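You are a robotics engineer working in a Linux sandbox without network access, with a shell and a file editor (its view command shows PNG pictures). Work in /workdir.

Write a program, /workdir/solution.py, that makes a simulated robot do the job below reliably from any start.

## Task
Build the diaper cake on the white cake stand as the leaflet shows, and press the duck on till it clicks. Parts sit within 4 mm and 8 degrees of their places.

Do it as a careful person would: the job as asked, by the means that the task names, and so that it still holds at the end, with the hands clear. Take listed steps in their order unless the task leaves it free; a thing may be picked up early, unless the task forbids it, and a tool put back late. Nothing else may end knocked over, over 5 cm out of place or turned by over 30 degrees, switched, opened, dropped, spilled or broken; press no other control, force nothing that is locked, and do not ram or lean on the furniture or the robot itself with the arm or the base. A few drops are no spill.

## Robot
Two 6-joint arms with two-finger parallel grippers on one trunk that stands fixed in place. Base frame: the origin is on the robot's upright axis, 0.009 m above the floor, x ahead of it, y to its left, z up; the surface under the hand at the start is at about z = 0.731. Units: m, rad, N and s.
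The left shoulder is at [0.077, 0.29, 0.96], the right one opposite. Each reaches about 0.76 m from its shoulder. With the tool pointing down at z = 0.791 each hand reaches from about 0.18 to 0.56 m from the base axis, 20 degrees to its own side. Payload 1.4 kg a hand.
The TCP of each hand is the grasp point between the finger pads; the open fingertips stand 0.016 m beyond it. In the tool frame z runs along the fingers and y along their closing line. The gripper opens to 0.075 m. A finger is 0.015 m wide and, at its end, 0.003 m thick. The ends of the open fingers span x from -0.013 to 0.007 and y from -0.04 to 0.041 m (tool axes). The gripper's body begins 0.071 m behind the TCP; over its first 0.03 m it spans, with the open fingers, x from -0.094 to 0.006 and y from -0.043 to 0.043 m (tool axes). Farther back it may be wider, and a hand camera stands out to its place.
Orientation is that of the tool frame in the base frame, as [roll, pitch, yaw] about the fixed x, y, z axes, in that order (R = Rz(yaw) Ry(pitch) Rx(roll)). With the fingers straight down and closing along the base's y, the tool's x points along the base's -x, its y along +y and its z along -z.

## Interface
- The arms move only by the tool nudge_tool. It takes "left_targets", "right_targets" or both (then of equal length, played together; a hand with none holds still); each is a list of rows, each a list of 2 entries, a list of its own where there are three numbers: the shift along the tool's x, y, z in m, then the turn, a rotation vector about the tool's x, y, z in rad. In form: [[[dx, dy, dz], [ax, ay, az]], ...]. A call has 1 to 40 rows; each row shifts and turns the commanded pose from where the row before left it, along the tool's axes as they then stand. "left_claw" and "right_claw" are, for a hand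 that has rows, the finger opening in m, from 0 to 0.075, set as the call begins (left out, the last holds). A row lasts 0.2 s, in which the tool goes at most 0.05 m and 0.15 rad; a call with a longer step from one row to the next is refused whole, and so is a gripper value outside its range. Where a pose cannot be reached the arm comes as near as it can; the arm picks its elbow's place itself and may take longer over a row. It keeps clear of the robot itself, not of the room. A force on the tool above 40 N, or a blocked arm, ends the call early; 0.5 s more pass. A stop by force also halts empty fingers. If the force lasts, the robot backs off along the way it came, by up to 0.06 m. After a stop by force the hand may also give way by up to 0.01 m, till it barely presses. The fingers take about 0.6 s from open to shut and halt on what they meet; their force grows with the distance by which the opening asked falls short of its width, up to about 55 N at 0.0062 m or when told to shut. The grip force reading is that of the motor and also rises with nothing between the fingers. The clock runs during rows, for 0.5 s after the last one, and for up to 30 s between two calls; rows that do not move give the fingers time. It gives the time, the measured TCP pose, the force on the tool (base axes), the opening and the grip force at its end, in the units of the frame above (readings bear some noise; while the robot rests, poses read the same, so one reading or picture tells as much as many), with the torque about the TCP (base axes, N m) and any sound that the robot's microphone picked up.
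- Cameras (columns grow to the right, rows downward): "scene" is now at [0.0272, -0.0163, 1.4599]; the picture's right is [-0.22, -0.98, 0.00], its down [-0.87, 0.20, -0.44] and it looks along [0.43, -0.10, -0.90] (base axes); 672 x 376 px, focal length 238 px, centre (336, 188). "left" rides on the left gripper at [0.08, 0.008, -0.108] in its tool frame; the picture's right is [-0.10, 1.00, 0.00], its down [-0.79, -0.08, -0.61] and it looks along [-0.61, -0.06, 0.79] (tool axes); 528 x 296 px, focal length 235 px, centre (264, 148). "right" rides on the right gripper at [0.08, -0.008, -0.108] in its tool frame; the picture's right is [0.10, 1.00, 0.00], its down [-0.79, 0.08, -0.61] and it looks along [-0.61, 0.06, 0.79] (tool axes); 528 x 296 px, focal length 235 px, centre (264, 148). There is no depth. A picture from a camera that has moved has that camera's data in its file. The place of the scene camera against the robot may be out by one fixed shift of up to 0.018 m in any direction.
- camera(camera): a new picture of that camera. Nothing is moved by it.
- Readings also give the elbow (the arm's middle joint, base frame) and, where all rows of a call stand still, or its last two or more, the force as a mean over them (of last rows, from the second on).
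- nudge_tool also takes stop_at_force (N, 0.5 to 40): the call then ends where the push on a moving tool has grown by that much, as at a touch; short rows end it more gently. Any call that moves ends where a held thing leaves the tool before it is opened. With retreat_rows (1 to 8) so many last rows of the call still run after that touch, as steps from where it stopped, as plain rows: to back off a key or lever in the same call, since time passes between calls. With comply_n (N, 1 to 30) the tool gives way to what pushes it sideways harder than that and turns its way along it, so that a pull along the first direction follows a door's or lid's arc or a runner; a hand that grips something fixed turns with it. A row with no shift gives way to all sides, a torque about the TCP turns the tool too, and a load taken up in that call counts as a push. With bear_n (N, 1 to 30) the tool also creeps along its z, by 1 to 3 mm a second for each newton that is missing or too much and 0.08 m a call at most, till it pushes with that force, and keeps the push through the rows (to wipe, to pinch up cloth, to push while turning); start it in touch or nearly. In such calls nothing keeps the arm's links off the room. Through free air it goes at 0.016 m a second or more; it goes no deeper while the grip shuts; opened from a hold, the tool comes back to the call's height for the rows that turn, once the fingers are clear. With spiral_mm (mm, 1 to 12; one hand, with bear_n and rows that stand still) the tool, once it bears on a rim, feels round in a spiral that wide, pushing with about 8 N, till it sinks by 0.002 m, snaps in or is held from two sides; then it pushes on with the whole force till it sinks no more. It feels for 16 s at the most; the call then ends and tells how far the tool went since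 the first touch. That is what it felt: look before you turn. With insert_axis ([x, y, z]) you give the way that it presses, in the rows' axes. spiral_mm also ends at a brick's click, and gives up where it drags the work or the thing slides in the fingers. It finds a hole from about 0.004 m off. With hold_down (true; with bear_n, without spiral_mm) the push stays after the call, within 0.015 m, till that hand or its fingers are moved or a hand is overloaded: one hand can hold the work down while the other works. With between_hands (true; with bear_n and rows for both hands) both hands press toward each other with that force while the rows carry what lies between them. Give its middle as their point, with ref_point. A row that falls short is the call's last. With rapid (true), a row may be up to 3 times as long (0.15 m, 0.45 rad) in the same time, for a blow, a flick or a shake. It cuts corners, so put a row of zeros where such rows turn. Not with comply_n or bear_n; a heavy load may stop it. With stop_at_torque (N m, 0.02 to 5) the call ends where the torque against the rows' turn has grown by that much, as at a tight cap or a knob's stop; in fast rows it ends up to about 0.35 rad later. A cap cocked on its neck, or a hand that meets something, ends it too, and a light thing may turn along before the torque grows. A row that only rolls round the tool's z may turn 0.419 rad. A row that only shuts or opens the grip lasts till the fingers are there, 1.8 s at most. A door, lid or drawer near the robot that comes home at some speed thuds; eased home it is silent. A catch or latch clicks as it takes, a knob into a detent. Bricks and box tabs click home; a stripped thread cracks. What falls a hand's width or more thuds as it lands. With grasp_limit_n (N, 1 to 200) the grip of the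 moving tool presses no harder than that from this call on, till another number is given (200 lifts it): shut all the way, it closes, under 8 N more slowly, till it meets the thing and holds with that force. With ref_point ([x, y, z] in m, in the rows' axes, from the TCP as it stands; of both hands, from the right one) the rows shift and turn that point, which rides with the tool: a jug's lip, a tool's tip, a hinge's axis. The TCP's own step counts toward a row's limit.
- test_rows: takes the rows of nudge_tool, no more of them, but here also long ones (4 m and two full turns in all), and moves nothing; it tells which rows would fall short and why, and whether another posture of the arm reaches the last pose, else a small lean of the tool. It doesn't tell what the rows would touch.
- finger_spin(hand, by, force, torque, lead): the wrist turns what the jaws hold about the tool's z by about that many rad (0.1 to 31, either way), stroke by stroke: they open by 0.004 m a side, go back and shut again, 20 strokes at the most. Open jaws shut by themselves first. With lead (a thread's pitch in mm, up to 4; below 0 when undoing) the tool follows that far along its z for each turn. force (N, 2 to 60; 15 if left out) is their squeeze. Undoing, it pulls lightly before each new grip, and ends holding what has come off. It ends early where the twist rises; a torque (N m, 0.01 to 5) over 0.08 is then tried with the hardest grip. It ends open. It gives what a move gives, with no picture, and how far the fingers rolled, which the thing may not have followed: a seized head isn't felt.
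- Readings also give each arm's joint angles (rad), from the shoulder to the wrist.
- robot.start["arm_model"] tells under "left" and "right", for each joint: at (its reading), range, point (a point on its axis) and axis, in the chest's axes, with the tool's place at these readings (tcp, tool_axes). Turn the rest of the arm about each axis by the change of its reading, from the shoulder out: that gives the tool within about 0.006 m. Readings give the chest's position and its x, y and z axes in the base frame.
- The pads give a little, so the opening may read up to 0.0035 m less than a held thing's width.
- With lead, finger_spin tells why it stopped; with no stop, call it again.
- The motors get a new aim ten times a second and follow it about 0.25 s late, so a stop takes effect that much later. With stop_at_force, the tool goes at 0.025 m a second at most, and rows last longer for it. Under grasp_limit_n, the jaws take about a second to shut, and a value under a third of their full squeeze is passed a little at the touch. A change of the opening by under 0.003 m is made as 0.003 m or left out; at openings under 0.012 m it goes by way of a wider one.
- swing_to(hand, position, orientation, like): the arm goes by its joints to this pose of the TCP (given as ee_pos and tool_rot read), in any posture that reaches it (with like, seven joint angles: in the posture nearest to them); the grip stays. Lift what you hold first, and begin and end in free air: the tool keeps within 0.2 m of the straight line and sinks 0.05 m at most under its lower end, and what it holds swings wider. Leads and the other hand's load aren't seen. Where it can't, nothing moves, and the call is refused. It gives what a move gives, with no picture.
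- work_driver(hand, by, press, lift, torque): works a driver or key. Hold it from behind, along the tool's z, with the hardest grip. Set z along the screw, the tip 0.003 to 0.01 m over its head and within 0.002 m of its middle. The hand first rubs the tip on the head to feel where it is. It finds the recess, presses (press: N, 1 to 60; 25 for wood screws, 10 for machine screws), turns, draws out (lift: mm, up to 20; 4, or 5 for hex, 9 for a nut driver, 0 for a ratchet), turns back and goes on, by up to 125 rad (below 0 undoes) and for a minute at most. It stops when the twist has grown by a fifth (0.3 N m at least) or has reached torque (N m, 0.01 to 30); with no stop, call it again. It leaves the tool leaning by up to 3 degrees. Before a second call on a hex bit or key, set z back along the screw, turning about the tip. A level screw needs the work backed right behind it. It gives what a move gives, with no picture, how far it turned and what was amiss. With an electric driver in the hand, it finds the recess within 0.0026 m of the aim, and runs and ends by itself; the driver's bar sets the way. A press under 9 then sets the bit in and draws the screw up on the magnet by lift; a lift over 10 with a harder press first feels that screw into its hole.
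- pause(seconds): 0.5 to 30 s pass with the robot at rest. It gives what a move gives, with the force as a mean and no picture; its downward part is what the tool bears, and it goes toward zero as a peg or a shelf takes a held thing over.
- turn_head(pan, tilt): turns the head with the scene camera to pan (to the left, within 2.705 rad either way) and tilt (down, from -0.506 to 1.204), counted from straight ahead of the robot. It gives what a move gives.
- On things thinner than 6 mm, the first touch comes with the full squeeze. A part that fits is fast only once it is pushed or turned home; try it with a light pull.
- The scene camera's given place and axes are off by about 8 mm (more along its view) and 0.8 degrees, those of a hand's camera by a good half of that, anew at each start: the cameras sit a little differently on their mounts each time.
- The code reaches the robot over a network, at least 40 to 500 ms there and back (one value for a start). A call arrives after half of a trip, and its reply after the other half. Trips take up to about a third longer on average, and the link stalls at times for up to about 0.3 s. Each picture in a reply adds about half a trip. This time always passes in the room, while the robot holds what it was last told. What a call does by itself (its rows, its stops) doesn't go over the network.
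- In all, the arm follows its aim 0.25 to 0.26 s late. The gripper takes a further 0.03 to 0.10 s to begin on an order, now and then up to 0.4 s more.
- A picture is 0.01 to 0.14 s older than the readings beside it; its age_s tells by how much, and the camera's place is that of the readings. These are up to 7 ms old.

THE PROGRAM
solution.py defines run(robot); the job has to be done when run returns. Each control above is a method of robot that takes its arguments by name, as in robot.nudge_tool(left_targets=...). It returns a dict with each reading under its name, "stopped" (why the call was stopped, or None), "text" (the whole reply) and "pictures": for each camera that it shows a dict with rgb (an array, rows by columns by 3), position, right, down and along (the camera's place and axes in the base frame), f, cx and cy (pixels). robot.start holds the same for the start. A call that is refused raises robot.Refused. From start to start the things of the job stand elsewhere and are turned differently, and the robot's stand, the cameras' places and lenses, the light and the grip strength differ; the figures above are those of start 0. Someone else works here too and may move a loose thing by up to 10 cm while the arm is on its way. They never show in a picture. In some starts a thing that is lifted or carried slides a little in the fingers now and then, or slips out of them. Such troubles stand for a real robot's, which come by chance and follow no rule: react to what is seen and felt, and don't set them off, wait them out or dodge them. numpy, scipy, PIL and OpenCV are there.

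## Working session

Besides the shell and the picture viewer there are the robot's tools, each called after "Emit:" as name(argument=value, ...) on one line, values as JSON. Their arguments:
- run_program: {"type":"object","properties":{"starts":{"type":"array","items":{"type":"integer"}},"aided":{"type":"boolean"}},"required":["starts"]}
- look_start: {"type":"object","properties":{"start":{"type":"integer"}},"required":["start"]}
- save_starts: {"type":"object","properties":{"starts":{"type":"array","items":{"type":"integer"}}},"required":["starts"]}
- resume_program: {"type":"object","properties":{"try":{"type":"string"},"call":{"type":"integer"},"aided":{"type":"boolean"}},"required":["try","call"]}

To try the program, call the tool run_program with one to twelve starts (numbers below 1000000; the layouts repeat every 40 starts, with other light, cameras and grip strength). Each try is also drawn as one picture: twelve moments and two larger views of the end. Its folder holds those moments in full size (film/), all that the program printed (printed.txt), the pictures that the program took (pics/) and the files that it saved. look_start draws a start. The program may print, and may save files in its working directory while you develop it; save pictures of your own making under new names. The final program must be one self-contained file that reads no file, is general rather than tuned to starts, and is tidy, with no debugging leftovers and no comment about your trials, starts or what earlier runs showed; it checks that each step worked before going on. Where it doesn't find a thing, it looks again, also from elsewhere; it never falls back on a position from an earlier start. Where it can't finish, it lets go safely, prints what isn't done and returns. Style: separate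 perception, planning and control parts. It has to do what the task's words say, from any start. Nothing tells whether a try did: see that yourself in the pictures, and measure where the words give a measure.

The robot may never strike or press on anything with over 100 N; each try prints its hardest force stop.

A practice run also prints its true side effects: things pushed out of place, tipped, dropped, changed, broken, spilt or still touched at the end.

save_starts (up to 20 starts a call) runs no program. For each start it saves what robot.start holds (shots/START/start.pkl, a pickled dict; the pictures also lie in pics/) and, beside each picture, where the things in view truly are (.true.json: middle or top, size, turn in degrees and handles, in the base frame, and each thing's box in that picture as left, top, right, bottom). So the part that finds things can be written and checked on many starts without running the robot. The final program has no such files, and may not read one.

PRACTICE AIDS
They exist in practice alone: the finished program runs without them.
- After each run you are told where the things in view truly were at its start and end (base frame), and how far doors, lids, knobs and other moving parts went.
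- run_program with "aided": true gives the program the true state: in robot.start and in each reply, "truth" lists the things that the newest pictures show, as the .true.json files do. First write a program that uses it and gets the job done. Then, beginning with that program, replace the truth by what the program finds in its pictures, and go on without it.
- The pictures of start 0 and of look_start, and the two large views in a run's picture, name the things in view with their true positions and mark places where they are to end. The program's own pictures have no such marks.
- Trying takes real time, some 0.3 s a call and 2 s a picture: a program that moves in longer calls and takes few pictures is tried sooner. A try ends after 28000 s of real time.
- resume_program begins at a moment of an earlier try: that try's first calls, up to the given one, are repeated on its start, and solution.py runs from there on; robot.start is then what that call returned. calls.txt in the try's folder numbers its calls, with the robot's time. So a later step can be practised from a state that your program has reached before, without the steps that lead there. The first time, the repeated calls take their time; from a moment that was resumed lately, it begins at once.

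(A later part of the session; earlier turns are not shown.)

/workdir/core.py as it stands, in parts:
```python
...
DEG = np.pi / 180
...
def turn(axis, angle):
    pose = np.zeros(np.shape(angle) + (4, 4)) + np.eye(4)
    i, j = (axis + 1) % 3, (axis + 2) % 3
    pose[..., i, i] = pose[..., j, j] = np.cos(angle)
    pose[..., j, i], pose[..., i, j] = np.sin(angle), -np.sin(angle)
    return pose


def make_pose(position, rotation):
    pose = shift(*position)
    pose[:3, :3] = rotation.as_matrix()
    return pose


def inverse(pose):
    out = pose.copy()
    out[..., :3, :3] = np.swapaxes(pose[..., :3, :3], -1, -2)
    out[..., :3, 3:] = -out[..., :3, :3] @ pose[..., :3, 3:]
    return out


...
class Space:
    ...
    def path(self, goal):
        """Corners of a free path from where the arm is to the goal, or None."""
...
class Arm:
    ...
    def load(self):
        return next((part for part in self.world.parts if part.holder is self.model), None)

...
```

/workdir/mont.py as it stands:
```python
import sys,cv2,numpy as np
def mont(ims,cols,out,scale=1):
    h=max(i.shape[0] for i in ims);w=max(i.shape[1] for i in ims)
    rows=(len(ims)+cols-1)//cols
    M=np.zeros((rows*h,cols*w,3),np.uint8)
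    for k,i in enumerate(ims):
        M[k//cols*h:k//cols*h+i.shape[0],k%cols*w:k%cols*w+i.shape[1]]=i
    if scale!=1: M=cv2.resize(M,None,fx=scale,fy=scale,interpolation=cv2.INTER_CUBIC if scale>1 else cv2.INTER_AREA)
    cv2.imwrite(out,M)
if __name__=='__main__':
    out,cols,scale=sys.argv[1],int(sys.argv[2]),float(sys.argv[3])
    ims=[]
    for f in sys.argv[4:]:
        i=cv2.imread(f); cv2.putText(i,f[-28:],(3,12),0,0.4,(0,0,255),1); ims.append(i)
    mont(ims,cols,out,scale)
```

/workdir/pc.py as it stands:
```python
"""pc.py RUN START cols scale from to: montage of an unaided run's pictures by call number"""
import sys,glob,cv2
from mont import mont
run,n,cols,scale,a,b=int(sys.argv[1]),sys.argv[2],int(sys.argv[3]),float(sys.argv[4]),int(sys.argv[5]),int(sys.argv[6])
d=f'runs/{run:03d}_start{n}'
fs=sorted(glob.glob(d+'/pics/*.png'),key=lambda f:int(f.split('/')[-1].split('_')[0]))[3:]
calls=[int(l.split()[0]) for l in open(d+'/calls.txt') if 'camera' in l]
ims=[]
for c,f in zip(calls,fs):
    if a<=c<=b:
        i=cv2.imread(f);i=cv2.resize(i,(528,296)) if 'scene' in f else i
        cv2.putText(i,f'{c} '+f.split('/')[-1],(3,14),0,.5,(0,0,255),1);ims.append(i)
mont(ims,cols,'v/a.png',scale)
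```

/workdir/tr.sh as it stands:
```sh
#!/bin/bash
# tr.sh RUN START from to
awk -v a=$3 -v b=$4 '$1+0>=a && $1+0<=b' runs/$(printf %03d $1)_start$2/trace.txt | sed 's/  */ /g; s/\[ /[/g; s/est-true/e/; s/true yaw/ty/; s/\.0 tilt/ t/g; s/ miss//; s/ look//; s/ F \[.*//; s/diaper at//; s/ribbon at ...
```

Emit:
run_program(starts=[2016,2001,2004,2007,2010,2013,2019,2022,2025,2028,2031,2034], aided=true)

```text
start 2016: the program ran to its end; ended at 1243 s after 734 calls; force stops 0; side effects: none; picture: runs/053_start2016/film.png
truly, at the start (base frame, m): cake stand middle [0.419, -0.07, 0.84], turned -103.0 degrees; ribbon band middle [0.512, 0.137, 0.758], turned 162.0 degrees; cake tier middle [0.449, -0.287, 0.757], turned 18.0 degrees; diaper roll middle [0.199, -0.139, 0.777], turned 18.0 degrees; diaper roll middle [0.34, 0.268, 0.777], turned 159.0 degrees; diaper roll middle [0.247, -0.065, 0.777], turned 114.0 degrees; diaper roll middle [0.251, 0.123, 0.777], turned 167.0 degrees; diaper roll middle [0.388, 0.34, 0.777], turned 94.0 degrees; diaper roll middle [0.456, 0.3, 0.777], turned -66.0 degrees; diaper roll middle [0.539, 0.359, 0.777], turned 41.0 degrees; terry roll middle [0.342, 0.098, 0.777], turned -36.0 degrees; terry roll middle [0.236, -0.264, 0.777], turned -106.0 degrees; terry roll middle [0.2, -0.423, 0.777], turned -61.0 degrees; terry roll middle [0.203, -0.337, 0.777], turned -72.0 degrees; duck topper middle [0.282, -0.46, 0.751], turned -45.0 degrees
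truly, at the end (base frame, m): cake stand middle [0.419, -0.07, 0.84], turned -103.0 degrees; ribbon band middle [0.421, -0.068, 0.774], turned 126.0 degrees; cake tier middle [0.42, -0.07, 0.863], turned 123.0 degrees; diaper roll middle [0.378, -0.096, 0.798], turned -71.0 degrees; diaper roll middle [0.401, -0.024, 0.798], turned 88.0 degrees; diaper roll middle [0.414, -0.119, 0.798], turned 137.0 degrees; diaper roll middle [0.371, -0.055, 0.798], turned -59.0 degrees; diaper roll middle [0.443, -0.024, 0.798], turned -134.0 degrees; terry roll middle [0.45, -0.076, 0.887], turned -84.0 degrees; terry roll middle [0.414, -0.1, 0.887], turned -145.0 degrees; terry roll middle [0.424, -0.04, 0.887], turned -19.0 degrees; terry roll middle [0.39, -0.066, 0.887], turned -104.0 degrees; duck topper middle [0.418, -0.069, 0.967], turned 129.0 degrees; wide purple spool middle [0.428, 0.637, 0.769], turned -11.0 degrees; wide pink spool middle [0.441, 0.703, 0.769], turned -11.0 degrees
The cake is built and the duck has clicked.

start 2001: the program ran to its end; ended at 1289 s after 742 calls; force stops 0; side effects: none; picture: runs/053_start2001/film.png
truly, at the start (base frame, m): cake stand middle [0.56, -0.015, 0.855], turned -72.0 degrees; ribbon band middle [0.591, 0.233, 0.773], turned -90.0 degrees; cake tier middle [0.649, -0.324, 0.772], turned -20.0 degrees; diaper roll middle [0.445, 0.155, 0.792], turned -96.0 degrees; diaper roll middle [0.378, 0.317, 0.792], turned 145.0 degrees; diaper roll middle [0.385, -0.157, 0.792], turned 137.0 degrees; diaper roll middle [0.342, 0.113, 0.792], turned -92.0 degrees; diaper roll middle [0.513, 0.386, 0.792], turned -113.0 degrees; diaper roll middle [0.389, 0.049, 0.792], turned -21.0 degrees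; diaper roll middle [0.357, 0.199, 0.792], turned -138.0 degrees; terry roll middle [0.434, -0.399, 0.792], turned -80.0 degrees; terry roll middle [0.549, -0.192, 0.792], turned 36.0 degrees; terry roll middle [0.477, -0.228, 0.792], turned 88.0 degrees; terry roll middle [0.46, -0.299, 0.792], turned -87.0 degrees; duck topper middle [0.383, -0.255, 0.766], turned 59.0 degrees
truly, at the end (base frame, m): cake stand middle [0.561, -0.015, 0.855], turned -72.0 degrees; ribbon band middle [0.561, -0.013, 0.789], turned 156.0 degrees; cake tier middle [0.561, -0.014, 0.878], turned 156.0 degrees; diaper roll middle [0.518, 0.015, 0.813], turned 113.0 degrees; diaper roll middle [0.513, -0.027, 0.813], turned -4.0 degrees; diaper roll middle [0.557, 0.034, 0.813], turned -160.0 degrees; diaper roll middle [0.542, -0.061, 0.813], turned -39.0 degrees; terry roll middle [0.533, -0.028, 0.902], turned -49.0 degrees; terry roll middle [0.589, -0.003, 0.902], turned 53.0 degrees; terry roll middle [0.573, -0.044, 0.902], turned 172.0 degrees; terry roll middle [0.549, 0.014, 0.902], turned -63.0 degrees; duck topper middle [0.56, -0.015, 0.982], turned 158.0 degrees; wide purple spool middle [0.341, 0.615, 0.784], turned 8.0 degrees; wide pink spool middle [0.332, 0.682, 0.784], turned 8.0 degrees; wide teal spool middle [0.323, 0.749, 0.784], turned 8.0 degrees; spool rest middle [0.327, 0.716, 0.757], turned -82.0 degrees
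Setback: the diaper roll has slipped out of the fingers
The cake is built and the duck has clicked.

start 2004: the program ran to its end; ended at 1305 s after 726 calls; force stops 0; side effects: none; picture: runs/053_start2004/film.png
truly, at the start (base frame, m): cake stand middle [0.638, -0.13, 0.844], turned 97.0 degrees; ribbon band middle [0.647, 0.124, 0.762], turned 134.0 degrees; cake tier middle [0.65, -0.383, 0.761], turned 2.0 degrees; diaper roll middle [0.449, -0.141, 0.782], turned -180.0 degrees; diaper roll middle [0.674, 0.292, 0.782], turned 159.0 degrees; diaper roll middle [0.415, 0.081, 0.782], turned 177.0 degrees; diaper roll middle [0.403, 0.321, 0.782], turned 168.0 degrees; diaper roll middle [0.682, 0.377, 0.782], turned -178.0 degrees; diaper roll middle [0.559, 0.308, 0.782], turned -156.0 degrees; diaper roll middle [0.382, 0.165, 0.782], turned 83.0 degrees; terry roll middle [0.539, -0.433, 0.782], turned 136.0 degrees; terry roll middle [0.405, -0.289, 0.782], turned 126.0 degrees; terry roll middle [0.487, -0.324, 0.782], turned -156.0 degrees; terry roll middle [0.449, -0.453, 0.782], turned -132.0 degrees; duck topper middle [0.649, -0.534, 0.756], turned -172.0 degrees; wide purple spool middle [0.464, 0.556, 0.774], turned 2.0 degrees
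truly, at the end (base frame, m): cake stand middle [0.638, -0.13, 0.844], turned 97.0 degrees; ribbon band middle [0.64, -0.132, 0.778], turned 51.0 degrees; cake tier middle [0.639, -0.13, 0.867], turned 50.0 degrees; diaper roll middle [0.618, -0.175, 0.803], turned -177.0 degrees; diaper roll middle [0.589, -0.14, 0.803], turned 96.0 degrees; diaper roll middle [0.598, -0.098, 0.803], turned 142.0 degrees; diaper roll middle [0.637, -0.081, 0.803], turned 143.0 degrees; terry roll middle [0.635, -0.1, 0.892], turned 132.0 degrees; terry roll middle [0.643, -0.16, 0.892], turned -103.0 degrees; terry roll middle [0.609, -0.136, 0.892], turned -106.0 degrees; duck topper middle [0.639, -0.129, 0.972], turned 54.0 degrees; wide purple spool middle [0.464, 0.556, 0.774], turned 2.0 degrees; wide pink spool middle [0.461, 0.624, 0.774], turned 2.0 degrees; wide teal spool middle [0.459, 0.691, 0.774], turned 2.0 degrees; spool rest middle [0.46, 0.657, 0.746], turned -88.0 degrees
The cake is built and the duck has clicked.

start 2007: the program ran to its end; ended at 1470 s after 870 calls; force stops 0; side effects: none; picture: runs/053_start2007/film.png
truly, at the start (base frame, m): cake stand middle [0.512, 0.056, 0.847], turned -177.0 degrees; ribbon band middle [0.529, 0.272, 0.765], turned -97.0 degrees; cake tier middle [0.707, -0.161, 0.764], turned 145.0 degrees; diaper roll middle [0.375, 0.259, 0.785], turned 33.0 degrees; diaper roll middle [0.294, 0.161, 0.785], turned -87.0 degrees; diaper roll middle [0.354, 0.084, 0.785], turned 74.0 degrees; diaper roll middle [0.371, -0.05, 0.785], turned 31.0 degrees; diaper roll middle [0.277, 0.227, 0.785], turned -176.0 degrees; diaper roll middle [0.422, 0.402, 0.785], turned -9.0 degrees; diaper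 roll middle [0.3, 0.344, 0.785], turned -102.0 degrees; terry roll middle [0.349, -0.232, 0.785], turned 47.0 degrees; terry roll middle [0.517, -0.346, 0.785], turned 21.0 degrees; terry roll middle [0.359, -0.135, 0.785], turned -16.0 degrees; terry roll middle [0.35, -0.311, 0.785], turned 172.0 degrees; duck topper middle [0.461, -0.163, 0.759], turned -148.0 degrees; diaper cake leaflet middle [0.74, 0.26, 0.875], turned -87.0 degrees
truly, at the end (base frame, m): cake stand middle [0.512, 0.056, 0.847], turned -177.0 degrees; ribbon band middle [0.513, 0.059, 0.781], turned 142.0 degrees; cake tier middle [0.512, 0.057, 0.87], turned 139.0 degrees; diaper roll middle [0.463, 0.055, 0.806], turned 15.0 degrees; diaper roll middle [0.525, 0.009, 0.806], turned -86.0 degrees; diaper roll middle [0.48, 0.095, 0.806], turned 113.0 degrees; diaper roll middle [0.482, 0.016, 0.806], turned 165.0 degrees; terry roll middle [0.509, 0.086, 0.895], turned 54.0 degrees; terry roll middle [0.516, 0.025, 0.895], turned 63.0 degrees; terry roll middle [0.543, 0.06, 0.895], turned 35.0 degrees; terry roll middle [0.482, 0.051, 0.895], turned -135.0 degrees; duck topper middle [0.512, 0.057, 0.975], turned 142.0 degrees; wide purple spool middle [0.349, 0.683, 0.777], turned 2.0 degrees; wide pink spool middle [0.346, 0.75, 0.777], turned 2.0 degrees; narrow yellow spool middle [0.474, 0.681, 0.777], turned 2.0 degrees; spool rest middle [0.345, 0.784, 0.749], turned -88.0 degrees
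Setback: the fingers did not get round the diaper roll
The cake is built and the duck has clicked.

start 2010: the program ran to its end; ended at 1203 s after 741 calls; force stops 0; side effects: none; picture: runs/053_start2010/film.png
truly, at the start (base frame, m): cake stand middle [0.587, -0.14, 0.849], turned -18.0 degrees; ribbon band middle [0.645, 0.056, 0.767], turned -103.0 degrees; cake tier middle [0.63, -0.444, 0.766], turned -112.0 degrees; diaper roll middle [0.542, 0.177, 0.786], turned 86.0 degrees; diaper roll middle [0.415, 0.03, 0.786], turned -40.0 degrees; diaper roll middle [0.702, 0.173, 0.786], turned -173.0 degrees; diaper roll middle [0.345, -0.057, 0.786], turned -120.0 degrees; diaper roll middle [0.483, 0.126, 0.786], turned 79.0 degrees; diaper roll middle [0.47, 0.254, 0.786], turned -26.0 degrees; diaper roll middle [0.621, 0.308, 0.786], turned 2.0 degrees; terry roll middle [0.367, -0.208, 0.786], turned 42.0 degrees; terry roll middle [0.406, -0.138, 0.786], turned -60.0 degrees; terry roll middle [0.284, -0.434, 0.786], turned 71.0 degrees; terry roll middle [0.471, -0.341, 0.786], turned 159.0 degrees; duck topper middle [0.46, -0.596, 0.76], turned 84.0 degrees; wide purple spool middle [0.583, 0.511, 0.778], turned -13.0 degrees
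truly, at the end (base frame, m): cake stand middle [0.587, -0.14, 0.849], turned -18.0 degrees; ribbon band middle [0.588, -0.138, 0.783], turned 147.0 degrees; cake tier middle [0.587, -0.138, 0.872], turned 147.0 degrees; diaper roll middle [0.554, -0.103, 0.807], turned 37.0 degrees; diaper roll middle [0.537, -0.141, 0.807], turned 124.0 degrees; diaper roll middle [0.594, -0.09, 0.807], turned -105.0 degrees; diaper roll middle [0.559, -0.179, 0.807], turned 45.0 degrees; terry roll middle [0.58, -0.11, 0.896], turned 51.0 degrees; terry roll middle [0.593, -0.17, 0.896], turned -35.0 degrees; terry roll middle [0.556, -0.147, 0.896], turned 148.0 degrees; terry roll middle [0.619, -0.135, 0.896], turned -176.0 degrees; duck topper middle [0.586, -0.139, 0.976], turned 148.0 degrees
The cake is built and the duck has clicked.

start 2013: the program ran to its end; ended at 1376 s after 750 calls; force stops 0; side effects: none; picture: runs/053_start2013/film.png
truly, at the start (base frame, m): cake stand middle [0.426, -0.142, 0.836], turned -100.0 degrees; ribbon band middle [0.583, 0.121, 0.754], turned 142.0 degrees; cake tier middle [0.631, -0.292, 0.753], turned -162.0 degrees; diaper roll middle [0.342, 0.196, 0.774], turned -26.0 degrees; diaper roll middle [0.417, 0.108, 0.774], turned -73.0 degrees; diaper roll middle [0.538, 0.357, 0.774], turned -112.0 degrees; diaper roll middle [0.297, -0.016, 0.774], turned -26.0 degrees; diaper roll middle [0.444, 0.265, 0.774], turned 94.0 degrees; diaper roll middle [0.391, 0.359, 0.774], turned -163.0 degrees; diaper roll middle [0.42, 0.191, 0.774], turned 24.0 degrees; terry roll middle [0.611, -0.066, 0.774], turned 70.0 degrees; terry roll middle [0.315, -0.294, 0.774], turned 163.0 degrees; terry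 roll middle [0.269, -0.108, 0.774], turned -45.0 degrees; terry roll middle [0.3, -0.554, 0.774], turned 139.0 degrees; duck topper middle [0.441, -0.372, 0.748], turned -123.0 degrees; wide purple spool middle [0.512, 0.555, 0.766], turned -15.0 degrees
truly, at the end (base frame, m): cake stand middle [0.426, -0.142, 0.836], turned -100.0 degrees; ribbon band middle [0.427, -0.144, 0.77], turned 50.0 degrees; cake tier middle [0.426, -0.142, 0.859], turned 52.0 degrees; diaper roll middle [0.402, -0.187, 0.795], turned -74.0 degrees; diaper roll middle [0.378, -0.152, 0.795], turned -167.0 degrees; diaper roll middle [0.427, -0.093, 0.795], turned 139.0 degrees; diaper roll middle [0.387, -0.109, 0.795], turned -49.0 degrees; terry roll middle [0.394, -0.146, 0.884], turned 20.0 degrees; terry roll middle [0.428, -0.173, 0.884], turned -167.0 degrees; terry roll middle [0.457, -0.139, 0.884], turned -99.0 degrees; terry roll middle [0.422, -0.112, 0.884], turned -102.0 degrees; duck topper middle [0.426, -0.142, 0.964], turned 49.0 degrees; wide purple spool middle [0.512, 0.555, 0.766], turned -15.0 degrees
Setback: the duck topper has slipped out of the fingers
Not done: terry roll: 1 of 4 not in place

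start 2019: the program ran to its end; ended at 1307 s after 714 calls; force stops 0; side effects: none; picture: runs/053_start2019/film.png
truly, at the start (base frame, m): cake stand middle [0.517, -0.23, 0.837], turned -84.0 degrees; ribbon band middle [0.638, -0.008, 0.755], turned -96.0 degrees; cake tier middle [0.726, -0.399, 0.754], turned -179.0 degrees; diaper roll middle [0.507, 0.083, 0.774], turned 152.0 degrees; diaper roll middle [0.503, 0.01, 0.774], turned -12.0 degrees; diaper roll middle [0.449, 0.193, 0.774], turned 123.0 degrees; diaper roll middle [0.434, 0.068, 0.774], turned -40.0 degrees; diaper roll middle [0.525, 0.27, 0.774], turned -17.0 degrees; diaper roll middle [0.552, 0.194, 0.774], turned 157.0 degrees; diaper roll middle [0.639, 0.167, 0.774], turned -7.0 degrees; terry roll middle [0.295, -0.556, 0.774], turned 77.0 degrees; terry roll middle [0.464, -0.485, 0.774], turned 71.0 degrees; terry roll middle [0.319, -0.287, 0.774], turned -160.0 degrees; terry roll middle [0.335, -0.127, 0.774], turned 16.0 degrees; duck topper middle [0.462, -0.598, 0.748], turned 124.0 degrees; wide purple spool middle [0.531, 0.469, 0.766], turned -9.0 degrees
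truly, at the end (base frame, m): cake stand middle [0.517, -0.23, 0.837], turned -84.0 degrees; ribbon band middle [0.518, -0.232, 0.771], turned 51.0 degrees; cake tier middle [0.517, -0.231, 0.86], turned 51.0 degrees; diaper roll middle [0.495, -0.274, 0.795], turned -154.0 degrees; diaper roll middle [0.479, -0.197, 0.795], turned -44.0 degrees; diaper roll middle [0.469, -0.241, 0.795], turned -30.0 degrees; diaper roll middle [0.518, -0.181, 0.795], turned 126.0 degrees; terry roll middle [0.512, -0.201, 0.884], turned 78.0 degrees; terry roll middle [0.546, -0.227, 0.884], turned 106.0 degrees; terry roll middle [0.486, -0.233, 0.884], turned 161.0 degrees; terry roll middle [0.521, -0.26, 0.884], turned 42.0 degrees; duck topper middle [0.517, -0.23, 0.964], turned 51.0 degrees
The cake is built and the duck has clicked.

start 2022: the program ran to its end; ended at 1756 s after 874 calls; force stops 0; side effects: none; picture: runs/053_start2022/film.png
truly, at the start (base frame, m): cake stand middle [0.598, 0.037, 0.844], turned 168.0 degrees; ribbon band middle [0.647, 0.28, 0.761], turned 22.0 degrees; cake tier middle [0.612, -0.216, 0.76], turned 104.0 degrees; diaper roll middle [0.487, 0.237, 0.781], turned -94.0 degrees; diaper roll middle [0.396, 0.04, 0.781], turned -140.0 degrees; diaper roll middle [0.381, 0.333, 0.781], turned -56.0 degrees; diaper roll middle [0.397, 0.226, 0.781], turned 127.0 degrees; diaper roll middle [0.594, 0.501, 0.781], turned 93.0 degrees; diaper roll middle [0.397, 0.157, 0.781], turned -96.0 degrees; diaper roll middle [0.457, 0.362, 0.781], turned -78.0 degrees; terry roll middle [0.414, -0.258, 0.781], turned 93.0 degrees; terry roll middle [0.483, -0.129, 0.781], turned 8.0 degrees; terry roll middle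 [0.567, -0.375, 0.781], turned -41.0 degrees; terry roll middle [0.475, -0.245, 0.781], turned -12.0 degrees; duck topper middle [0.717, -0.357, 0.755], turned 158.0 degrees; wide purple spool middle [0.436, 0.698, 0.773], turned 3.0 degrees
truly, at the end (base frame, m): cake stand middle [0.598, 0.037, 0.844], turned 168.0 degrees; ribbon band middle [0.599, 0.039, 0.777], turned 141.0 degrees; cake tier middle [0.599, 0.039, 0.866], turned 142.0 degrees; diaper roll middle [0.569, 0.076, 0.802], turned -78.0 degrees; diaper roll middle [0.566, -0.004, 0.802], turned 88.0 degrees; diaper roll middle [0.608, -0.011, 0.802], turned -127.0 degrees; diaper roll middle [0.55, 0.038, 0.802], turned -139.0 degrees; terry roll middle [0.568, 0.033, 0.891], turned 104.0 degrees; terry roll middle [0.63, 0.04, 0.891], turned 51.0 degrees; terry roll middle [0.602, 0.008, 0.891], turned 30.0 degrees; terry roll middle [0.595, 0.067, 0.891], turned -40.0 degrees; duck topper middle [0.457, 0.635, 0.756], turned 179.0 degrees; wide purple spool middle [0.436, 0.698, 0.774], turned -177.0 degrees
Setback: the duck topper has slipped out of the fingers
Setback: no hand can bring the duck topper to its place
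Setback: no hand can bring the duck topper to its place
Setback: no hand can bring the duck topper to its place
Setback: no hand can bring the duck topper to its place
Setback: no hand can bring the duck topper to its place
Setback: no hand can bring the duck topper to its place
Not done: duck topper: 1 of 1 not in place; the duck has not clicked

start 2025: the program ran to its end; ended at 1447 s after 809 calls; force stops 0; side effects: none; picture: runs/053_start2025/film.png
truly, at the start (base frame, m): cake stand middle [0.577, 0.131, 0.854], turned 80.0 degrees; ribbon band middle [0.521, 0.356, 0.772], turned -79.0 degrees; cake tier middle [0.715, -0.069, 0.771], turned -86.0 degrees; diaper roll middle [0.312, 0.218, 0.791], turned -141.0 degrees; diaper roll middle [0.415, 0.007, 0.791], turned -141.0 degrees; diaper roll middle [0.397, 0.317, 0.791], turned -73.0 degrees; diaper roll middle [0.352, 0.079, 0.791], turned 37.0 degrees; diaper roll middle [0.281, 0.327, 0.791], turned -79.0 degrees; diaper roll middle [0.466, 0.497, 0.791], turned -157.0 degrees; diaper roll middle [0.376, 0.402, 0.791], turned 3.0 degrees; terry roll middle [0.496, -0.079, 0.791], turned 94.0 degrees; terry roll middle [0.398, -0.096, 0.791], turned -109.0 degrees; terry roll middle [0.579, -0.204, 0.791], turned 120.0 degrees; terry roll middle [0.465, -0.163, 0.791], turned -29.0 degrees; duck topper middle [0.483, -0.299, 0.765], turned 45.0 degrees
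truly, at the end (base frame, m): cake stand middle [0.577, 0.132, 0.854], turned 80.0 degrees; ribbon band middle [0.578, 0.133, 0.788], turned 135.0 degrees; cake tier middle [0.578, 0.133, 0.877], turned 138.0 degrees; diaper roll middle [0.584, 0.082, 0.812], turned -150.0 degrees; diaper roll middle [0.551, 0.172, 0.812], turned -119.0 degrees; diaper roll middle [0.544, 0.092, 0.812], turned -168.0 degrees; diaper roll middle [0.529, 0.135, 0.812], turned -27.0 degrees; terry roll middle [0.577, 0.161, 0.901], turned 79.0 degrees; terry roll middle [0.608, 0.134, 0.901], turned -66.0 degrees; terry roll middle [0.578, 0.101, 0.901], turned 177.0 degrees; terry roll middle [0.547, 0.13, 0.901], turned 19.0 degrees; duck topper middle [0.577, 0.132, 0.981], turned 139.0 degrees; wide purple spool middle [0.257, 0.737, 0.783], turned 14.0 degrees; wide pink spool middle [0.24, 0.803, 0.783], turned 14.0 degrees; narrow yellow spool middle [0.38, 0.762, 0.783], turned 14.0 degrees; spool rest middle [0.232, 0.836, 0.756], turned -76.0 degrees
Not done: diaper roll: 1 of 7 not in place

start 2028: the program ran to its end; ended at 1419 s after 693 calls; force stops 0; side effects: none; picture: runs/053_start2028/film.png
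truly, at the start (base frame, m): cake stand middle [0.544, -0.073, 0.837], turned 116.0 degrees; ribbon band middle [0.556, 0.155, 0.755], turned -72.0 degrees; cake tier middle [0.694, -0.276, 0.754], turned -19.0 degrees; diaper roll middle [0.395, 0.174, 0.774], turned -23.0 degrees; diaper roll middle [0.325, 0.238, 0.774], turned -136.0 degrees; diaper roll middle [0.366, -0.08, 0.774], turned 167.0 degrees; diaper roll middle [0.291, 0.092, 0.774], turned 44.0 degrees; diaper roll middle [0.33, 0.312, 0.774], turned 175.0 degrees; diaper roll middle [0.321, 0.002, 0.774], turned -141.0 degrees; diaper roll middle [0.514, 0.303, 0.774], turned -41.0 degrees; terry roll middle [0.409, -0.24, 0.774], turned 6.0 degrees; terry roll middle [0.295, -0.097, 0.774], turned 106.0 degrees; terry roll middle [0.451, -0.395, 0.774], turned 6.0 degrees; terry roll middle [0.373, -0.402, 0.774], turned 89.0 degrees; duck topper middle [0.51, -0.478, 0.748], turned -70.0 degrees; wide purple spool middle [0.222, 0.516, 0.766], turned 14.0 degrees
truly, at the end (base frame, m): cake stand middle [0.543, -0.073, 0.837], turned 116.0 degrees; ribbon band middle [0.545, -0.075, 0.771], turned 52.0 degrees; cake tier middle [0.544, -0.075, 0.86], turned 49.0 degrees; diaper roll middle [0.506, -0.039, 0.795], turned -77.0 degrees; diaper roll middle [0.545, -0.024, 0.795], turned -166.0 degrees; diaper roll middle [0.52, -0.117, 0.795], turned 10.0 degrees; diaper roll middle [0.495, -0.081, 0.795], turned 168.0 degrees; terry roll middle [0.546, -0.104, 0.884], turned 66.0 degrees; terry roll middle [0.541, -0.043, 0.884], turned 124.0 degrees; terry roll middle [0.514, -0.076, 0.884], turned 115.0 degrees; duck topper middle [0.544, -0.073, 0.964], turned 50.0 degrees; wide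 purple spool middle [0.222, 0.516, 0.766], turned 14.0 degrees; wide pink spool middle [0.205, 0.582, 0.766], turned 14.0 degrees; wide teal spool middle [0.189, 0.647, 0.766], turned 14.0 degrees; narrow yellow spool middle [0.345, 0.54, 0.766], turned 14.0 degrees; spool rest middle [0.197, 0.614, 0.739], turned -76.0 degrees
The cake is built and the duck has clicked.

start 2031: the program ran to its end; ended at 1377 s after 775 calls; force stops 0; side effects: none; picture: runs/053_start2031/film.png
truly, at the start (base frame, m): cake stand middle [0.533, -0.028, 0.845], turned 95.0 degrees; ribbon band middle [0.542, 0.179, 0.763], turned -90.0 degrees; cake tier middle [0.611, -0.256, 0.762], turned -78.0 degrees; diaper roll middle [0.379, 0.229, 0.782], turned 168.0 degrees; diaper roll middle [0.381, 0.118, 0.782], turned 60.0 degrees; diaper roll middle [0.353, -0.069, 0.782], turned -58.0 degrees; diaper roll middle [0.387, 0.322, 0.782], turned 7.0 degrees; diaper roll middle [0.318, 0.37, 0.782], turned -30.0 degrees; diaper roll middle [0.375, 0.45, 0.782], turned -17.0 degrees; terry roll middle [0.553, -0.39, 0.782], turned -93.0 degrees; terry roll middle [0.453, -0.198, 0.782], turned -41.0 degrees; terry roll middle [0.384, -0.309, 0.782], turned -18.0 degrees; terry roll middle [0.369, 0.026, 0.782], turned 116.0 degrees; duck topper middle [0.448, -0.406, 0.756], turned 0.0 degrees; wide purple spool middle [0.374, 0.629, 0.774], turned 2.0 degrees
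truly, at the end (base frame, m): cake stand middle [0.534, -0.027, 0.845], turned 95.0 degrees; ribbon band middle [0.535, -0.025, 0.779], turned 140.0 degrees; cake tier middle [0.534, -0.027, 0.868], turned 140.0 degrees; diaper roll middle [0.502, -0.066, 0.803], turned 115.0 degrees; diaper roll middle [0.544, -0.075, 0.803], turned -33.0 degrees; diaper roll middle [0.505, 0.013, 0.803], turned -48.0 degrees; diaper roll middle [0.485, -0.024, 0.803], turned 176.0 degrees; diaper roll middle [0.547, 0.02, 0.803], turned -62.0 degrees; terry roll middle [0.565, -0.023, 0.892], turned -69.0 degrees; terry roll middle [0.532, 0.002, 0.892], turned -39.0 degrees; terry roll middle [0.503, -0.031, 0.892], turned -10.0 degrees; terry roll middle [0.538, -0.058, 0.892], turned 137.0 degrees; duck topper middle [0.533, -0.027, 0.972], turned 145.0 degrees; wide purple spool middle [0.374, 0.629, 0.774], turned 2.0 degrees; wide pink spool middle [0.372, 0.697, 0.774], turned 2.0 degrees; wide teal spool middle [0.37, 0.764, 0.774], turned 2.0 degrees
The cake is built and the duck has clicked.

start 2034: the program ran to its end; ended at 1373 s after 717 calls; force stops 0; side effects: none; picture: runs/053_start2034/film.png
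truly, at the start (base frame, m): cake stand middle [0.485, -0.167, 0.84], turned 86.0 degrees; ribbon band middle [0.544, 0.106, 0.758], turned 78.0 degrees; cake tier middle [0.578, -0.428, 0.757], turned 154.0 degrees; diaper roll middle [0.372, 0.144, 0.778], turned -14.0 degrees; diaper roll middle [0.394, 0.333, 0.778], turned -158.0 degrees; diaper roll middle [0.337, -0.002, 0.778], turned 58.0 degrees; diaper roll middle [0.361, 0.22, 0.778], turned 161.0 degrees; diaper roll middle [0.264, -0.078, 0.778], turned 18.0 degrees; diaper roll middle [0.485, 0.346, 0.778], turned -64.0 degrees; diaper roll middle [0.468, 0.259, 0.778], turned -109.0 degrees; terry roll middle [0.458, -0.372, 0.778], turned 78.0 degrees; terry roll middle [0.251, -0.318, 0.778], turned -105.0 degrees; terry roll middle [0.246, -0.201, 0.778], turned 133.0 degrees; terry roll middle [0.336, -0.17, 0.778], turned 65.0 degrees; duck topper middle [0.291, -0.493, 0.752], turned 20.0 degrees
truly, at the end (base frame, m): cake stand middle [0.524, -0.212, 0.84], turned 88.0 degrees; ribbon band middle [0.526, -0.211, 0.774], turned 108.0 degrees; cake tier middle [0.526, -0.212, 0.863], turned 110.0 degrees; diaper roll middle [0.518, -0.164, 0.799], turned 134.0 degrees; diaper roll middle [0.507, -0.261, 0.799], turned 126.0 degrees; diaper roll middle [0.482, -0.188, 0.799], turned -143.0 degrees; diaper roll middle [0.478, -0.231, 0.799], turned 173.0 degrees; terry roll middle [0.537, -0.184, 0.888], turned 134.0 degrees; terry roll middle [0.497, -0.199, 0.888], turned -53.0 degrees; terry roll middle [0.511, -0.24, 0.888], turned 73.0 degrees; terry roll middle [0.553, -0.226, 0.888], turned -60.0 degrees; duck topper middle [0.524, -0.212, 0.967], turned 111.0 degrees; wide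 purple spool middle [0.412, 0.527, 0.77], turned -6.0 degrees; wide pink spool middle [0.419, 0.594, 0.77], turned -6.0 degrees; wide teal spool middle [0.426, 0.662, 0.77], turned -6.0 degrees; spool rest middle [0.422, 0.628, 0.742], turned -96.0 degrees
Setback: the cake stand is no longer where it was
The cake is built and the duck has clicked.
```

```bash
cd /workdir && python score.py 53; for s in 2022 2013 2001; do echo == $s; n=$(grep -m1 "FAILED" runs/053_start$s/trace.txt | cut -d' ' -f1); ./tr.sh 53 $s $((n-14)) $((n+4)) | cut -c1-220; done
```

```text
2001 diapers [1.2 2.9 1.8 2.8 1.8 1.4 0.1] terry [1.3 0.7 0.4 0.4] (by band's turn max 3.2) tilt 180 band 1.4/0/-2° tier 0.4/0/-2° duck 0.4/0/0° snap
2004 diapers [1.8 1.5 1.3 0.7 2.1 1.8 0.7] terry [1.3 1.3 1.2 2.6] (by band's turn max 3.3) tilt 0 band 0.3/0/-2° tier 0.7/0/-2° duck 0.7/1/2° snap
2007 diapers [1.4 0.9 0.8 0.8 1.3 1.  0.3] terry [1.5 0.4 0.4 1. ] (by band's turn max 2.1) tilt 0 band 1.1/0/-1° tier 0.7/0/-4° duck 0.8/1/-1° snap
2010 diapers [1.  1.3 0.7 0.6 2.3 1.2 1.9] terry [1.6 0.7 1.6 1.6] (by band's turn max 3.9) tilt 0 band 0.8/0/2° tier 1.3/0/2° duck 0.7/0/3° snap
2013 diapers [0.7 0.2 1.5 1.7 0.7 0.7 1.5] terry [1.6 0.8 0.2 1.5] (by band's turn max 1.7) tilt 0 band 1.3/0/-0° tier 1.0/0/2° duck 0.7/1/-1° snap
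2016 diapers [2.4 1.4 2.5 0.7 2.  1.  2.7] terry [0.8 0.7 0.7 2.1] (by band's turn max 3.3) tilt 0 band 0.5/0/1° tier 0.6/0/-2° duck 0.7/0/4° snap
2019 diapers [1.3 0.1 0.8 2.  0.5 1.1 0.9] terry [2.4 1.9 0.4 1. ] (by band's turn max 2.5) tilt 0 band 1.3/0/-0° tier 0.9/0/-0° duck 0.7/0/-0° snap
2022 diapers [1.2 1.  1.4 1.5 2.6 0.8 1.7] terry [1.2 1.2 2.  0.9] (by band's turn max 2.5) tilt 0 band 0.9/-1/0° tier 1.3/-1/1° duck 614.2/-215/38° NO SNAP
2025 diapers [1.8 2.3 1.9 1.2 2.4 3.4 1.6] terry [2.4 0.6 0.4 1.2] (by band's turn max 5.3) tilt 0 band 1.6/0/-2° tier 0.4/0/0° duck 0.7/0/2° snap
2028 diapers [1.1 1.2 1.3 1.7 0.7 0.3 1.5] terry [0.7 1.  1.1 2. ] (by band's turn max 4.0) tilt 0 band 0.4/0/3° tier 1.4/0/-0° duck 0.8/0/1° snap
2031 diapers [0.9 1.3 1.1 0.8 0.9 1.7 1.2] terry [1.4 2.  1.4 1.4] (by band's turn max 2.0) tilt 0 band 1.0/0/0° tier 1.0/0/0° duck 0.6/0/5° snap
2034 diapers [1.4 0.5 1.  1.3 2.2 2.  2.1] terry [0.1 1.1 0.1 1.3] (by band's turn max 3.9) tilt 0 band 0.9/0/-2° tier 1.1/0/0° duck 0.7/0/1° snap
== 2022
844 glide [0.1 -0.1 0.9] z 34
845 glide [-1. -0.2 -0.8] z 29
846 glide [0.6 0.9 0.4] z 26
849 settle [0.3 1.1 0.7]
850 grip (0, 20) 0.0485 16.8
851 grip (0, 6) 0.0486 6.7
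852 glide [1.6 -1.4 -1.6] z 53
853 right all 202 0.90 part 99 1.00  [-155.3 -157.5 49.6] yaw -123 tilt 107.0 e [2.7 -3.5 2.6] ty -123 t 106
853 PLACE cake [0. 0. 200.2] yaw 139
857 scene all 293 0.96 part 5 1.00  [-0.3 2.7 262.5] yaw 142 tilt 0.5 e [-0.3 -0.3 0.5] ty 142 t 1
858 !! {'stopped': 'stopped in row 1 (right hand): the held thing left the tool; the commanded pose is now the measured one', 'heard': 'thud, thud', 'stopped in row 1 (ri
858 FAILED the duck topper has slipped out of the fingers
== 2013
659 right all 440 0.96 part 21 0.81  [-33.1 -3.3 152.1] yaw -55 tilt 0.0 e [-1.1 0.7 -0.9] ty 20 t 0
659 BOW True  [15.3 -229. 17. ] yaw -123 tilt 105.9 e [0.3 1. -0. ] ty -123 t 107
659 PICK right duck topper [445. -371. 17.] pitch 46 q [-0. 0.6 2.4 -0.5 0.5 0.4] t=1382 cpu=118
661 scene all 341 0.91 part 0 0.00  [15.2 -229. 17. ] yaw -123 tilt 105.9 e [0.2 1. -0. ] ty -123 t 107
662 right all 140 0.99 part 140 0.99  [14. -229.1 17. ] yaw -122 tilt 105.9 e [-1. 0.9 -0. ] ty -123 t 107
663 glide [-2.5 -2.1 -1.7] z 51
664 settle [0.4 -0.6 0.8]
665 glide [-1.8 -0.8 0.3] z 41
666 glide [-1.3 0.2 0.1] z 31
667 glide [1.5 0.6 -0.1] z 26
668 glide [-0.3 0.9 -0.6] z 23
668 settle [-0.3 0.9 -0.6]
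669 grip (0, 20) 0.0524 17.1
670 grip (0, 6) 0.0524 6.3
671 !! {'stopped': 'stopped in row 5 (right hand): the held thing left the tool; the commanded pose is now the measured one', 'stopped in row 5 (right hand)': 'the held t
671 FAILED the duck topper has slipped out of the fingers
675 scene all 341 0.92 
675 scene all 0 0.00 
== 2001
84 scene all 866 0.98 part 0 0.00  [-218.3 130. 42.2] yaw 19 tilt 0.0 e [-0.3 2. 0.2] ty -92 t 0
85 right all 116 0.99 part 6 1.00  [-218.3 130. 42.2] yaw 19 tilt 0.0 e [-0.3 2. 0.2] ty -92 t 0
86 glide [0.1 -4. -3.1] z 110
87 settle [0.9 -1. -0.5]
88 glide [2. -0.7 -0.2] z 100
89 glide [1.3 0.1 1.2] z 90
90 glide [0.6 1.3 0.3] z 85
91 glide [1.5 2.5 2.2] z 82
93 settle [-0.1 -0.6 -1.7]
94 grip (0, 15) 0.0374 12.7
95 glide [-0.3 0.7 -7.1] z 113
96 right all 359 0.98 part 102 0.95  [-218.5 129.9 64.8] yaw 19 tilt 0.8 e [-0.5 1.9 -0.2] ty -92 t 1
96 PLACE cake [48.6 -10.5 21. ] yaw -12
97 !! {'stopped': 'stopped in row 8 (right hand): the held thing left the tool; the commanded pose is now the measured one', 'heard': 'thud', 'stopped in row 8 (right han
97 FAILED the diaper roll has slipped out of the fingers
101 scene all 903 0.97 
101 scene all 0 0.00 
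```

```bash
cd /workdir && cat > t_gap.py <<'E'
import pickle,glob,numpy as np
for d in sorted(glob.glob('runs/053_*')+glob.glob('runs/049_*')+glob.glob('runs/052_*1053')):
    log,_=pickle.load(open(d+'/log.pkl','rb'));out=[]
    for i,(n,k,o) in enumerate(log):
        if k.get('grasp_limit_n')==6 and log[i-1][1].get('grasp_limit_n')==20:
            s='left' if 'left_targets' in k else 'right';row=[]
            for n2,k2,o2 in log[i-1:i+40]:
                if n2=='nudge_tool' and s+'_targets' in k2:
                    row.append(f"{'G%d:'%k2['grasp_limit_n'] if 'grasp_limit_n' in k2 else ''}{o2[s+'_finger_gap']*1e3:.1f}@{o2['time']-o['time']:.0f}"+('!' if o2['stopped'] else ''))
                    if k2.get(s+'_claw',0)>0 or len(row)>6: break
            print(d[5:],i,*row)
E
python t_gap.py; python pc.py 53 2022 3 1 853 863
```

```text
049_start1019 639 G20:52.2@-2 G6:52.5@0 52.5@2 52.5@10 52.5@16 52.5@18 52.5@20
049_start1019 665 G20:52.2@-2 G6:52.2@0 52.2@2 52.2@10 52.2@12 G20:52.2@20 52.2@24
049_start1021 686 G20:52.0@-1 G6:52.4@0 52.4@2 52.4@10 52.4@12 G20:52.0@18 52.0@21
052_start1053 703 G20:52.4@-1 G6:52.5@0 52.5@2 52.5@9 52.5@12 G20:52.4@19 52.4@21
053_start2001 671 G20:52.4@-1 G6:52.6@0 52.6@2 52.6@9 52.6@11 G20:52.4@18 52.4@21
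053_start2004 636 G20:68.4@-1 G6:68.8@0 68.8@2 68.8@9 68.8@12 68.8@14 68.8@16
053_start2004 661 G20:52.2@-1 G6:52.4@0 52.4@2 52.4@9 52.4@12 G20:52.2@19 52.2@21
053_start2007 791 G20:51.6@-1 G6:51.6@0 51.6@2 51.6@9 51.6@12 G20:51.6@19 51.6@22
053_start2010 661 G20:51.8@-1 G6:51.8@0 51.8@2 51.8@8 51.8@10 51.8@11 51.8@12
053_start2010 682 G20:51.8@-1 G6:52.2@0 52.2@2 52.2@9 52.2@11 G20:51.8@18 51.8@20
053_start2013 669 G20:52.4@-2 G6:52.4@0 42.2@2! 0.0@6 0.0@8 0.0@10 75.1@18
053_start2013 687 G20:52.4@-2 G6:52.4@0 52.4@2 52.4@10 52.4@13 G20:52.0@21 52.0@24
053_start2016 669 G20:52.2@-1 G6:52.6@0 52.6@2 52.6@9 52.6@12 G20:52.2@21 52.2@23
053_start2019 625 G20:52.4@-2 G6:52.6@0 52.6@2 52.6@9 52.6@15 52.6@17 52.6@19
053_start2019 648 G20:52.0@-2 G6:52.4@0 52.4@2 52.4@10 52.4@12 G20:52.0@19 51.8@22
053_start2022 824 G20:69.2@-2 G6:69.5@0 69.5@2 68.8@9 68.8@11 68.8@13 68.8@15
053_start2022 850 G20:48.5@-2 G6:48.6@0 48.5@2 48.5@10 48.5@13 G20:29.5@21! 0.0@27
053_start2025 696 G20:52.0@-2 G6:52.4@0 52.4@2 52.4@10 52.4@11 G20:52.0@18 52.0@21
053_start2025 749 G20:52.4@-1 G6:52.6@0 52.6@2 52.6@5 G20:52.4@12 52.4@15 52.4@17
053_start2028 639 G20:52.4@-2 G6:52.4@0 52.4@2 52.4@10 52.4@13 G20:52.4@20 52.4@24
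053_start2031 712 G20:52.1@-2 G6:52.5@0 52.5@2 52.5@9 52.5@12 G20:52.1@20 52.1@23
053_start2034 642 G20:52.0@-2 G6:52.5@0 52.5@2 52.5@6 52.5@8 52.5@10 52.5@12
053_start2034 663 G20:52.0@-2 G6:52.0@0 52.2@2 52.0@10 52.0@11 G20:51.7@19 51.7@22
```

View /workdir/v/a.png

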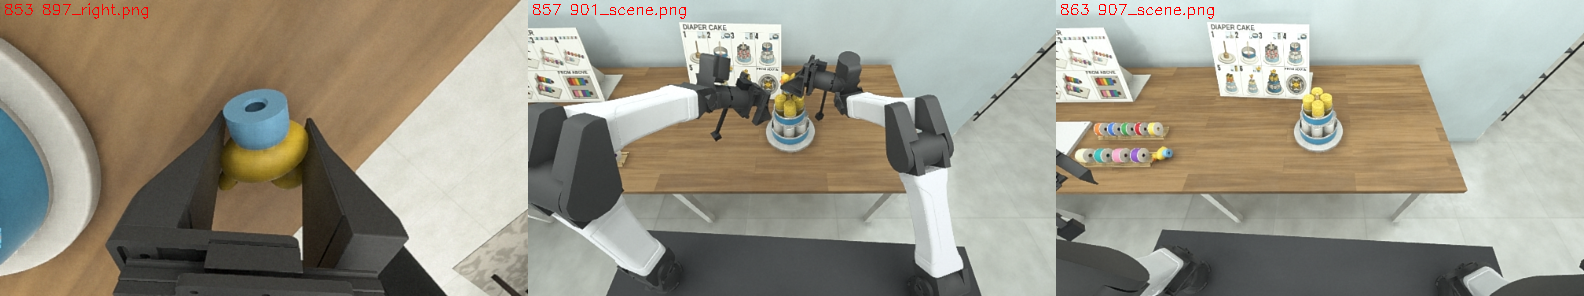

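```bash
cd /workdir && cat > t_gap2.py <<'E'
from tools import *
import glob,os
R=[]
for d in sorted(glob.glob('runs/0[2-5]*')):
    if int(d[5:8])<24 or not os.path.exists(d+'/log.pkl'): continue
    try: log,looks=pickle.load(open(d+'/log.pkl','rb'))
    except Exception: continue
    picks=[l.split() for l in open(d+'/trace.txt') if 'PICK' in l] if os.path.exists(d+'/trace.txt') else []
    for i,(n,k,o) in enumerate(log):
        if k.get('grasp_limit_n')==20:
            s='left' if 'left_targets' in k else 'right';g=o[s+'_finger_gap']*1e3
            if not 40<g<58 or o[s+'_ee_pos'][2]>.85: continue
            P=[p for l in looks if l[0]<=i for n_,p in l[4] if n_=='duck topper'][-1]
            T=make_pose(o[s+'_ee_pos'],Rotation.from_euler('xyz',o[s+'_tool_rot']))
            z=(inverse(P@turn(Z,-90*DEG))@T)[:3,2]
            R.append((round(np.arctan2(z[0],-z[2])/DEG),round(g,1),d[5:8]+'/'+d[14:]))
for r in sorted(R): print(*r,end=' | ')
E
python t_gap2.py; echo; ./tr.sh 53 2022 836 853 | cut -c1-170
```

```text
-107 51.4 042/261 | -58 52.5 042/261 | 58 52.2 029/125 | 58 52.5 029/150 | 58 52.5 042/30 | 59 51.3 024/70 | 59 52.2 044/230 | 60 52.4 025/93 | 60 52.4 052/1053 | 60 52.4 053/2013 | 60 52.4 053/2013 | 60 52.5 025/89 | 62 46.2 024/57 | 62 52.1 024/57 | 62 52.2 024/57 | 62 52.4 026/97 | 62 52.4 028/137 | 62 52.4 053/2028 | 62 52.6 028/108 | 69 51.9 026/98 | 79 52.0 028/117 | 79 52.2 042/261 | 80 51.7 042/181 | 80 51.8 042/221 | 80 52.0 042/141 | 80 52.1 044/181 | 85 51.5 028/113 | 87 52.3 044/233 | 88 51.9 025/104 | 88 52.1 024/44 | 89 51.6 044/212 | 89 51.6 053/2007 | 89 51.8 028/112 | 89 51.8 029/126 | 89 51.9 024/46 | 89 52.0 026/84 | 89 52.0 026/86 | 89 52.0 049/1021 | 89 52.0 053/2019 | 89 52.1 029/118 | 89 52.2 025/102 | 89 52.2 025/91 | 89 52.2 029/140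 | 89 52.2 049/1019 | 90 51.3 029/119 | 90 51.5 025/92 | 90 51.8 026/103 | 90 51.9 028/108 | 90 52.0 024/61 | 90 52.0 025/101 | 90 52.0 042/35 | 90 52.1 028/111 | 90 52.1 029/123 | 90 52.1 029/136 | 90 52.2 025/83 | 90 52.2 029/127 | 90 52.2 053/2004 | 90 52.2 053/2016 | 91 51.9 024/62 | 91 52.0 028/115 | 91 52.0 029/120 | 91 52.1 024/40 | 91 52.1 028/116 | 91 52.2 026/95 | 91 52.2 044/200 | 91 52.4 053/2001 | 92 48.5 053/2022 | 92 51.7 025/109 | 92 51.7 025/109 | 92 51.7 025/81 | 92 51.7 029/149 | 92 51.8 053/2010 | 92 52.2 024/50 | 92 52.2 025/109 | 92 52.2 028/107 | 92 52.4 025/82 | 93 51.5 026/88 | 93 52.0 024/48 | 93 52.0 053/2034 | 93 52.1 026/90 | 93 52.1 028/106 | 93 52.2 028/114 | 94 52.1 026/99 | 95 52.1 026/96 | 96 51.9 026/134 | 96 52.0 024/54 | 96 52.3 044/233 | 97 52.3 029/174 | 99 52.0 029/140 | 99 52.1 024/65 | 100 51.9 026/86 | 100 52.0 053/2025 | 100 52.1 053/2031 | 100 52.5 026/105 | 104 52.0 053/2034 | 107 52.2 049/1019 | 107 52.4 053/2019 | 115 51.8 053/2010 | 135 49.7 042/181 | 
836 glide [1.3 1. 1.1] z 69
837 right all 598 0.98 part 157 0.93  [-153. -156.1 17. ] yaw -144 tilt 105.9 e [-0. -3.1 1. ] ty -144 t 107
837 RELEASED misfit 0.86  [-153. -156.1 17. ] yaw -144 tilt 105.9 e [-0. -3.1 1. ] ty -144 t 107
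837 BOW True  [-153. -156.1 17. ] yaw -144 tilt 105.9 e [-0. -3.1 1. ] ty -144 t 107
837 PICK right duck topper [446. -116. 17.] pitch 17 q [0.6 0.9 1.5 0.9 0.2 -1.5] t=1632 cpu=102
839 scene all 192 0.95 part 0 0.00  [-153.1 -156. 17. ] yaw -144 tilt 105.9 e [-0.1 -3. 1. ] ty -144 t 107
840 right all 304 0.98 part 148 1.00  [-151.2 -155.4 17. ] yaw -144 tilt 105.9 e [1.8 -2.4 1. ] ty -144 t 107
841 glide [-0.2 2.6 -1. ] z 54
842 settle [0.1 0.5 -1.9]
843 glide [0.5 0.6 2.8] z 44
844 glide [0.1 -0.1 0.9] z 34
845 glide [-1. -0.2 -0.8] z 29
846 glide [0.6 0.9 0.4] z 26
849 settle [0.3 1.1 0.7]
850 grip (0, 20) 0.0485 16.8
851 grip (0, 6) 0.0486 6.7
852 glide [1.6 -1.4 -1.6] z 53
853 right all 202 0.90 part 99 1.00  [-155.3 -157.5 49.6] yaw -123 tilt 107.0 e [2.7 -3.5 2.6] ty -123 t 106
853 PLACE cake [0. 0. 200.2] yaw 139
```

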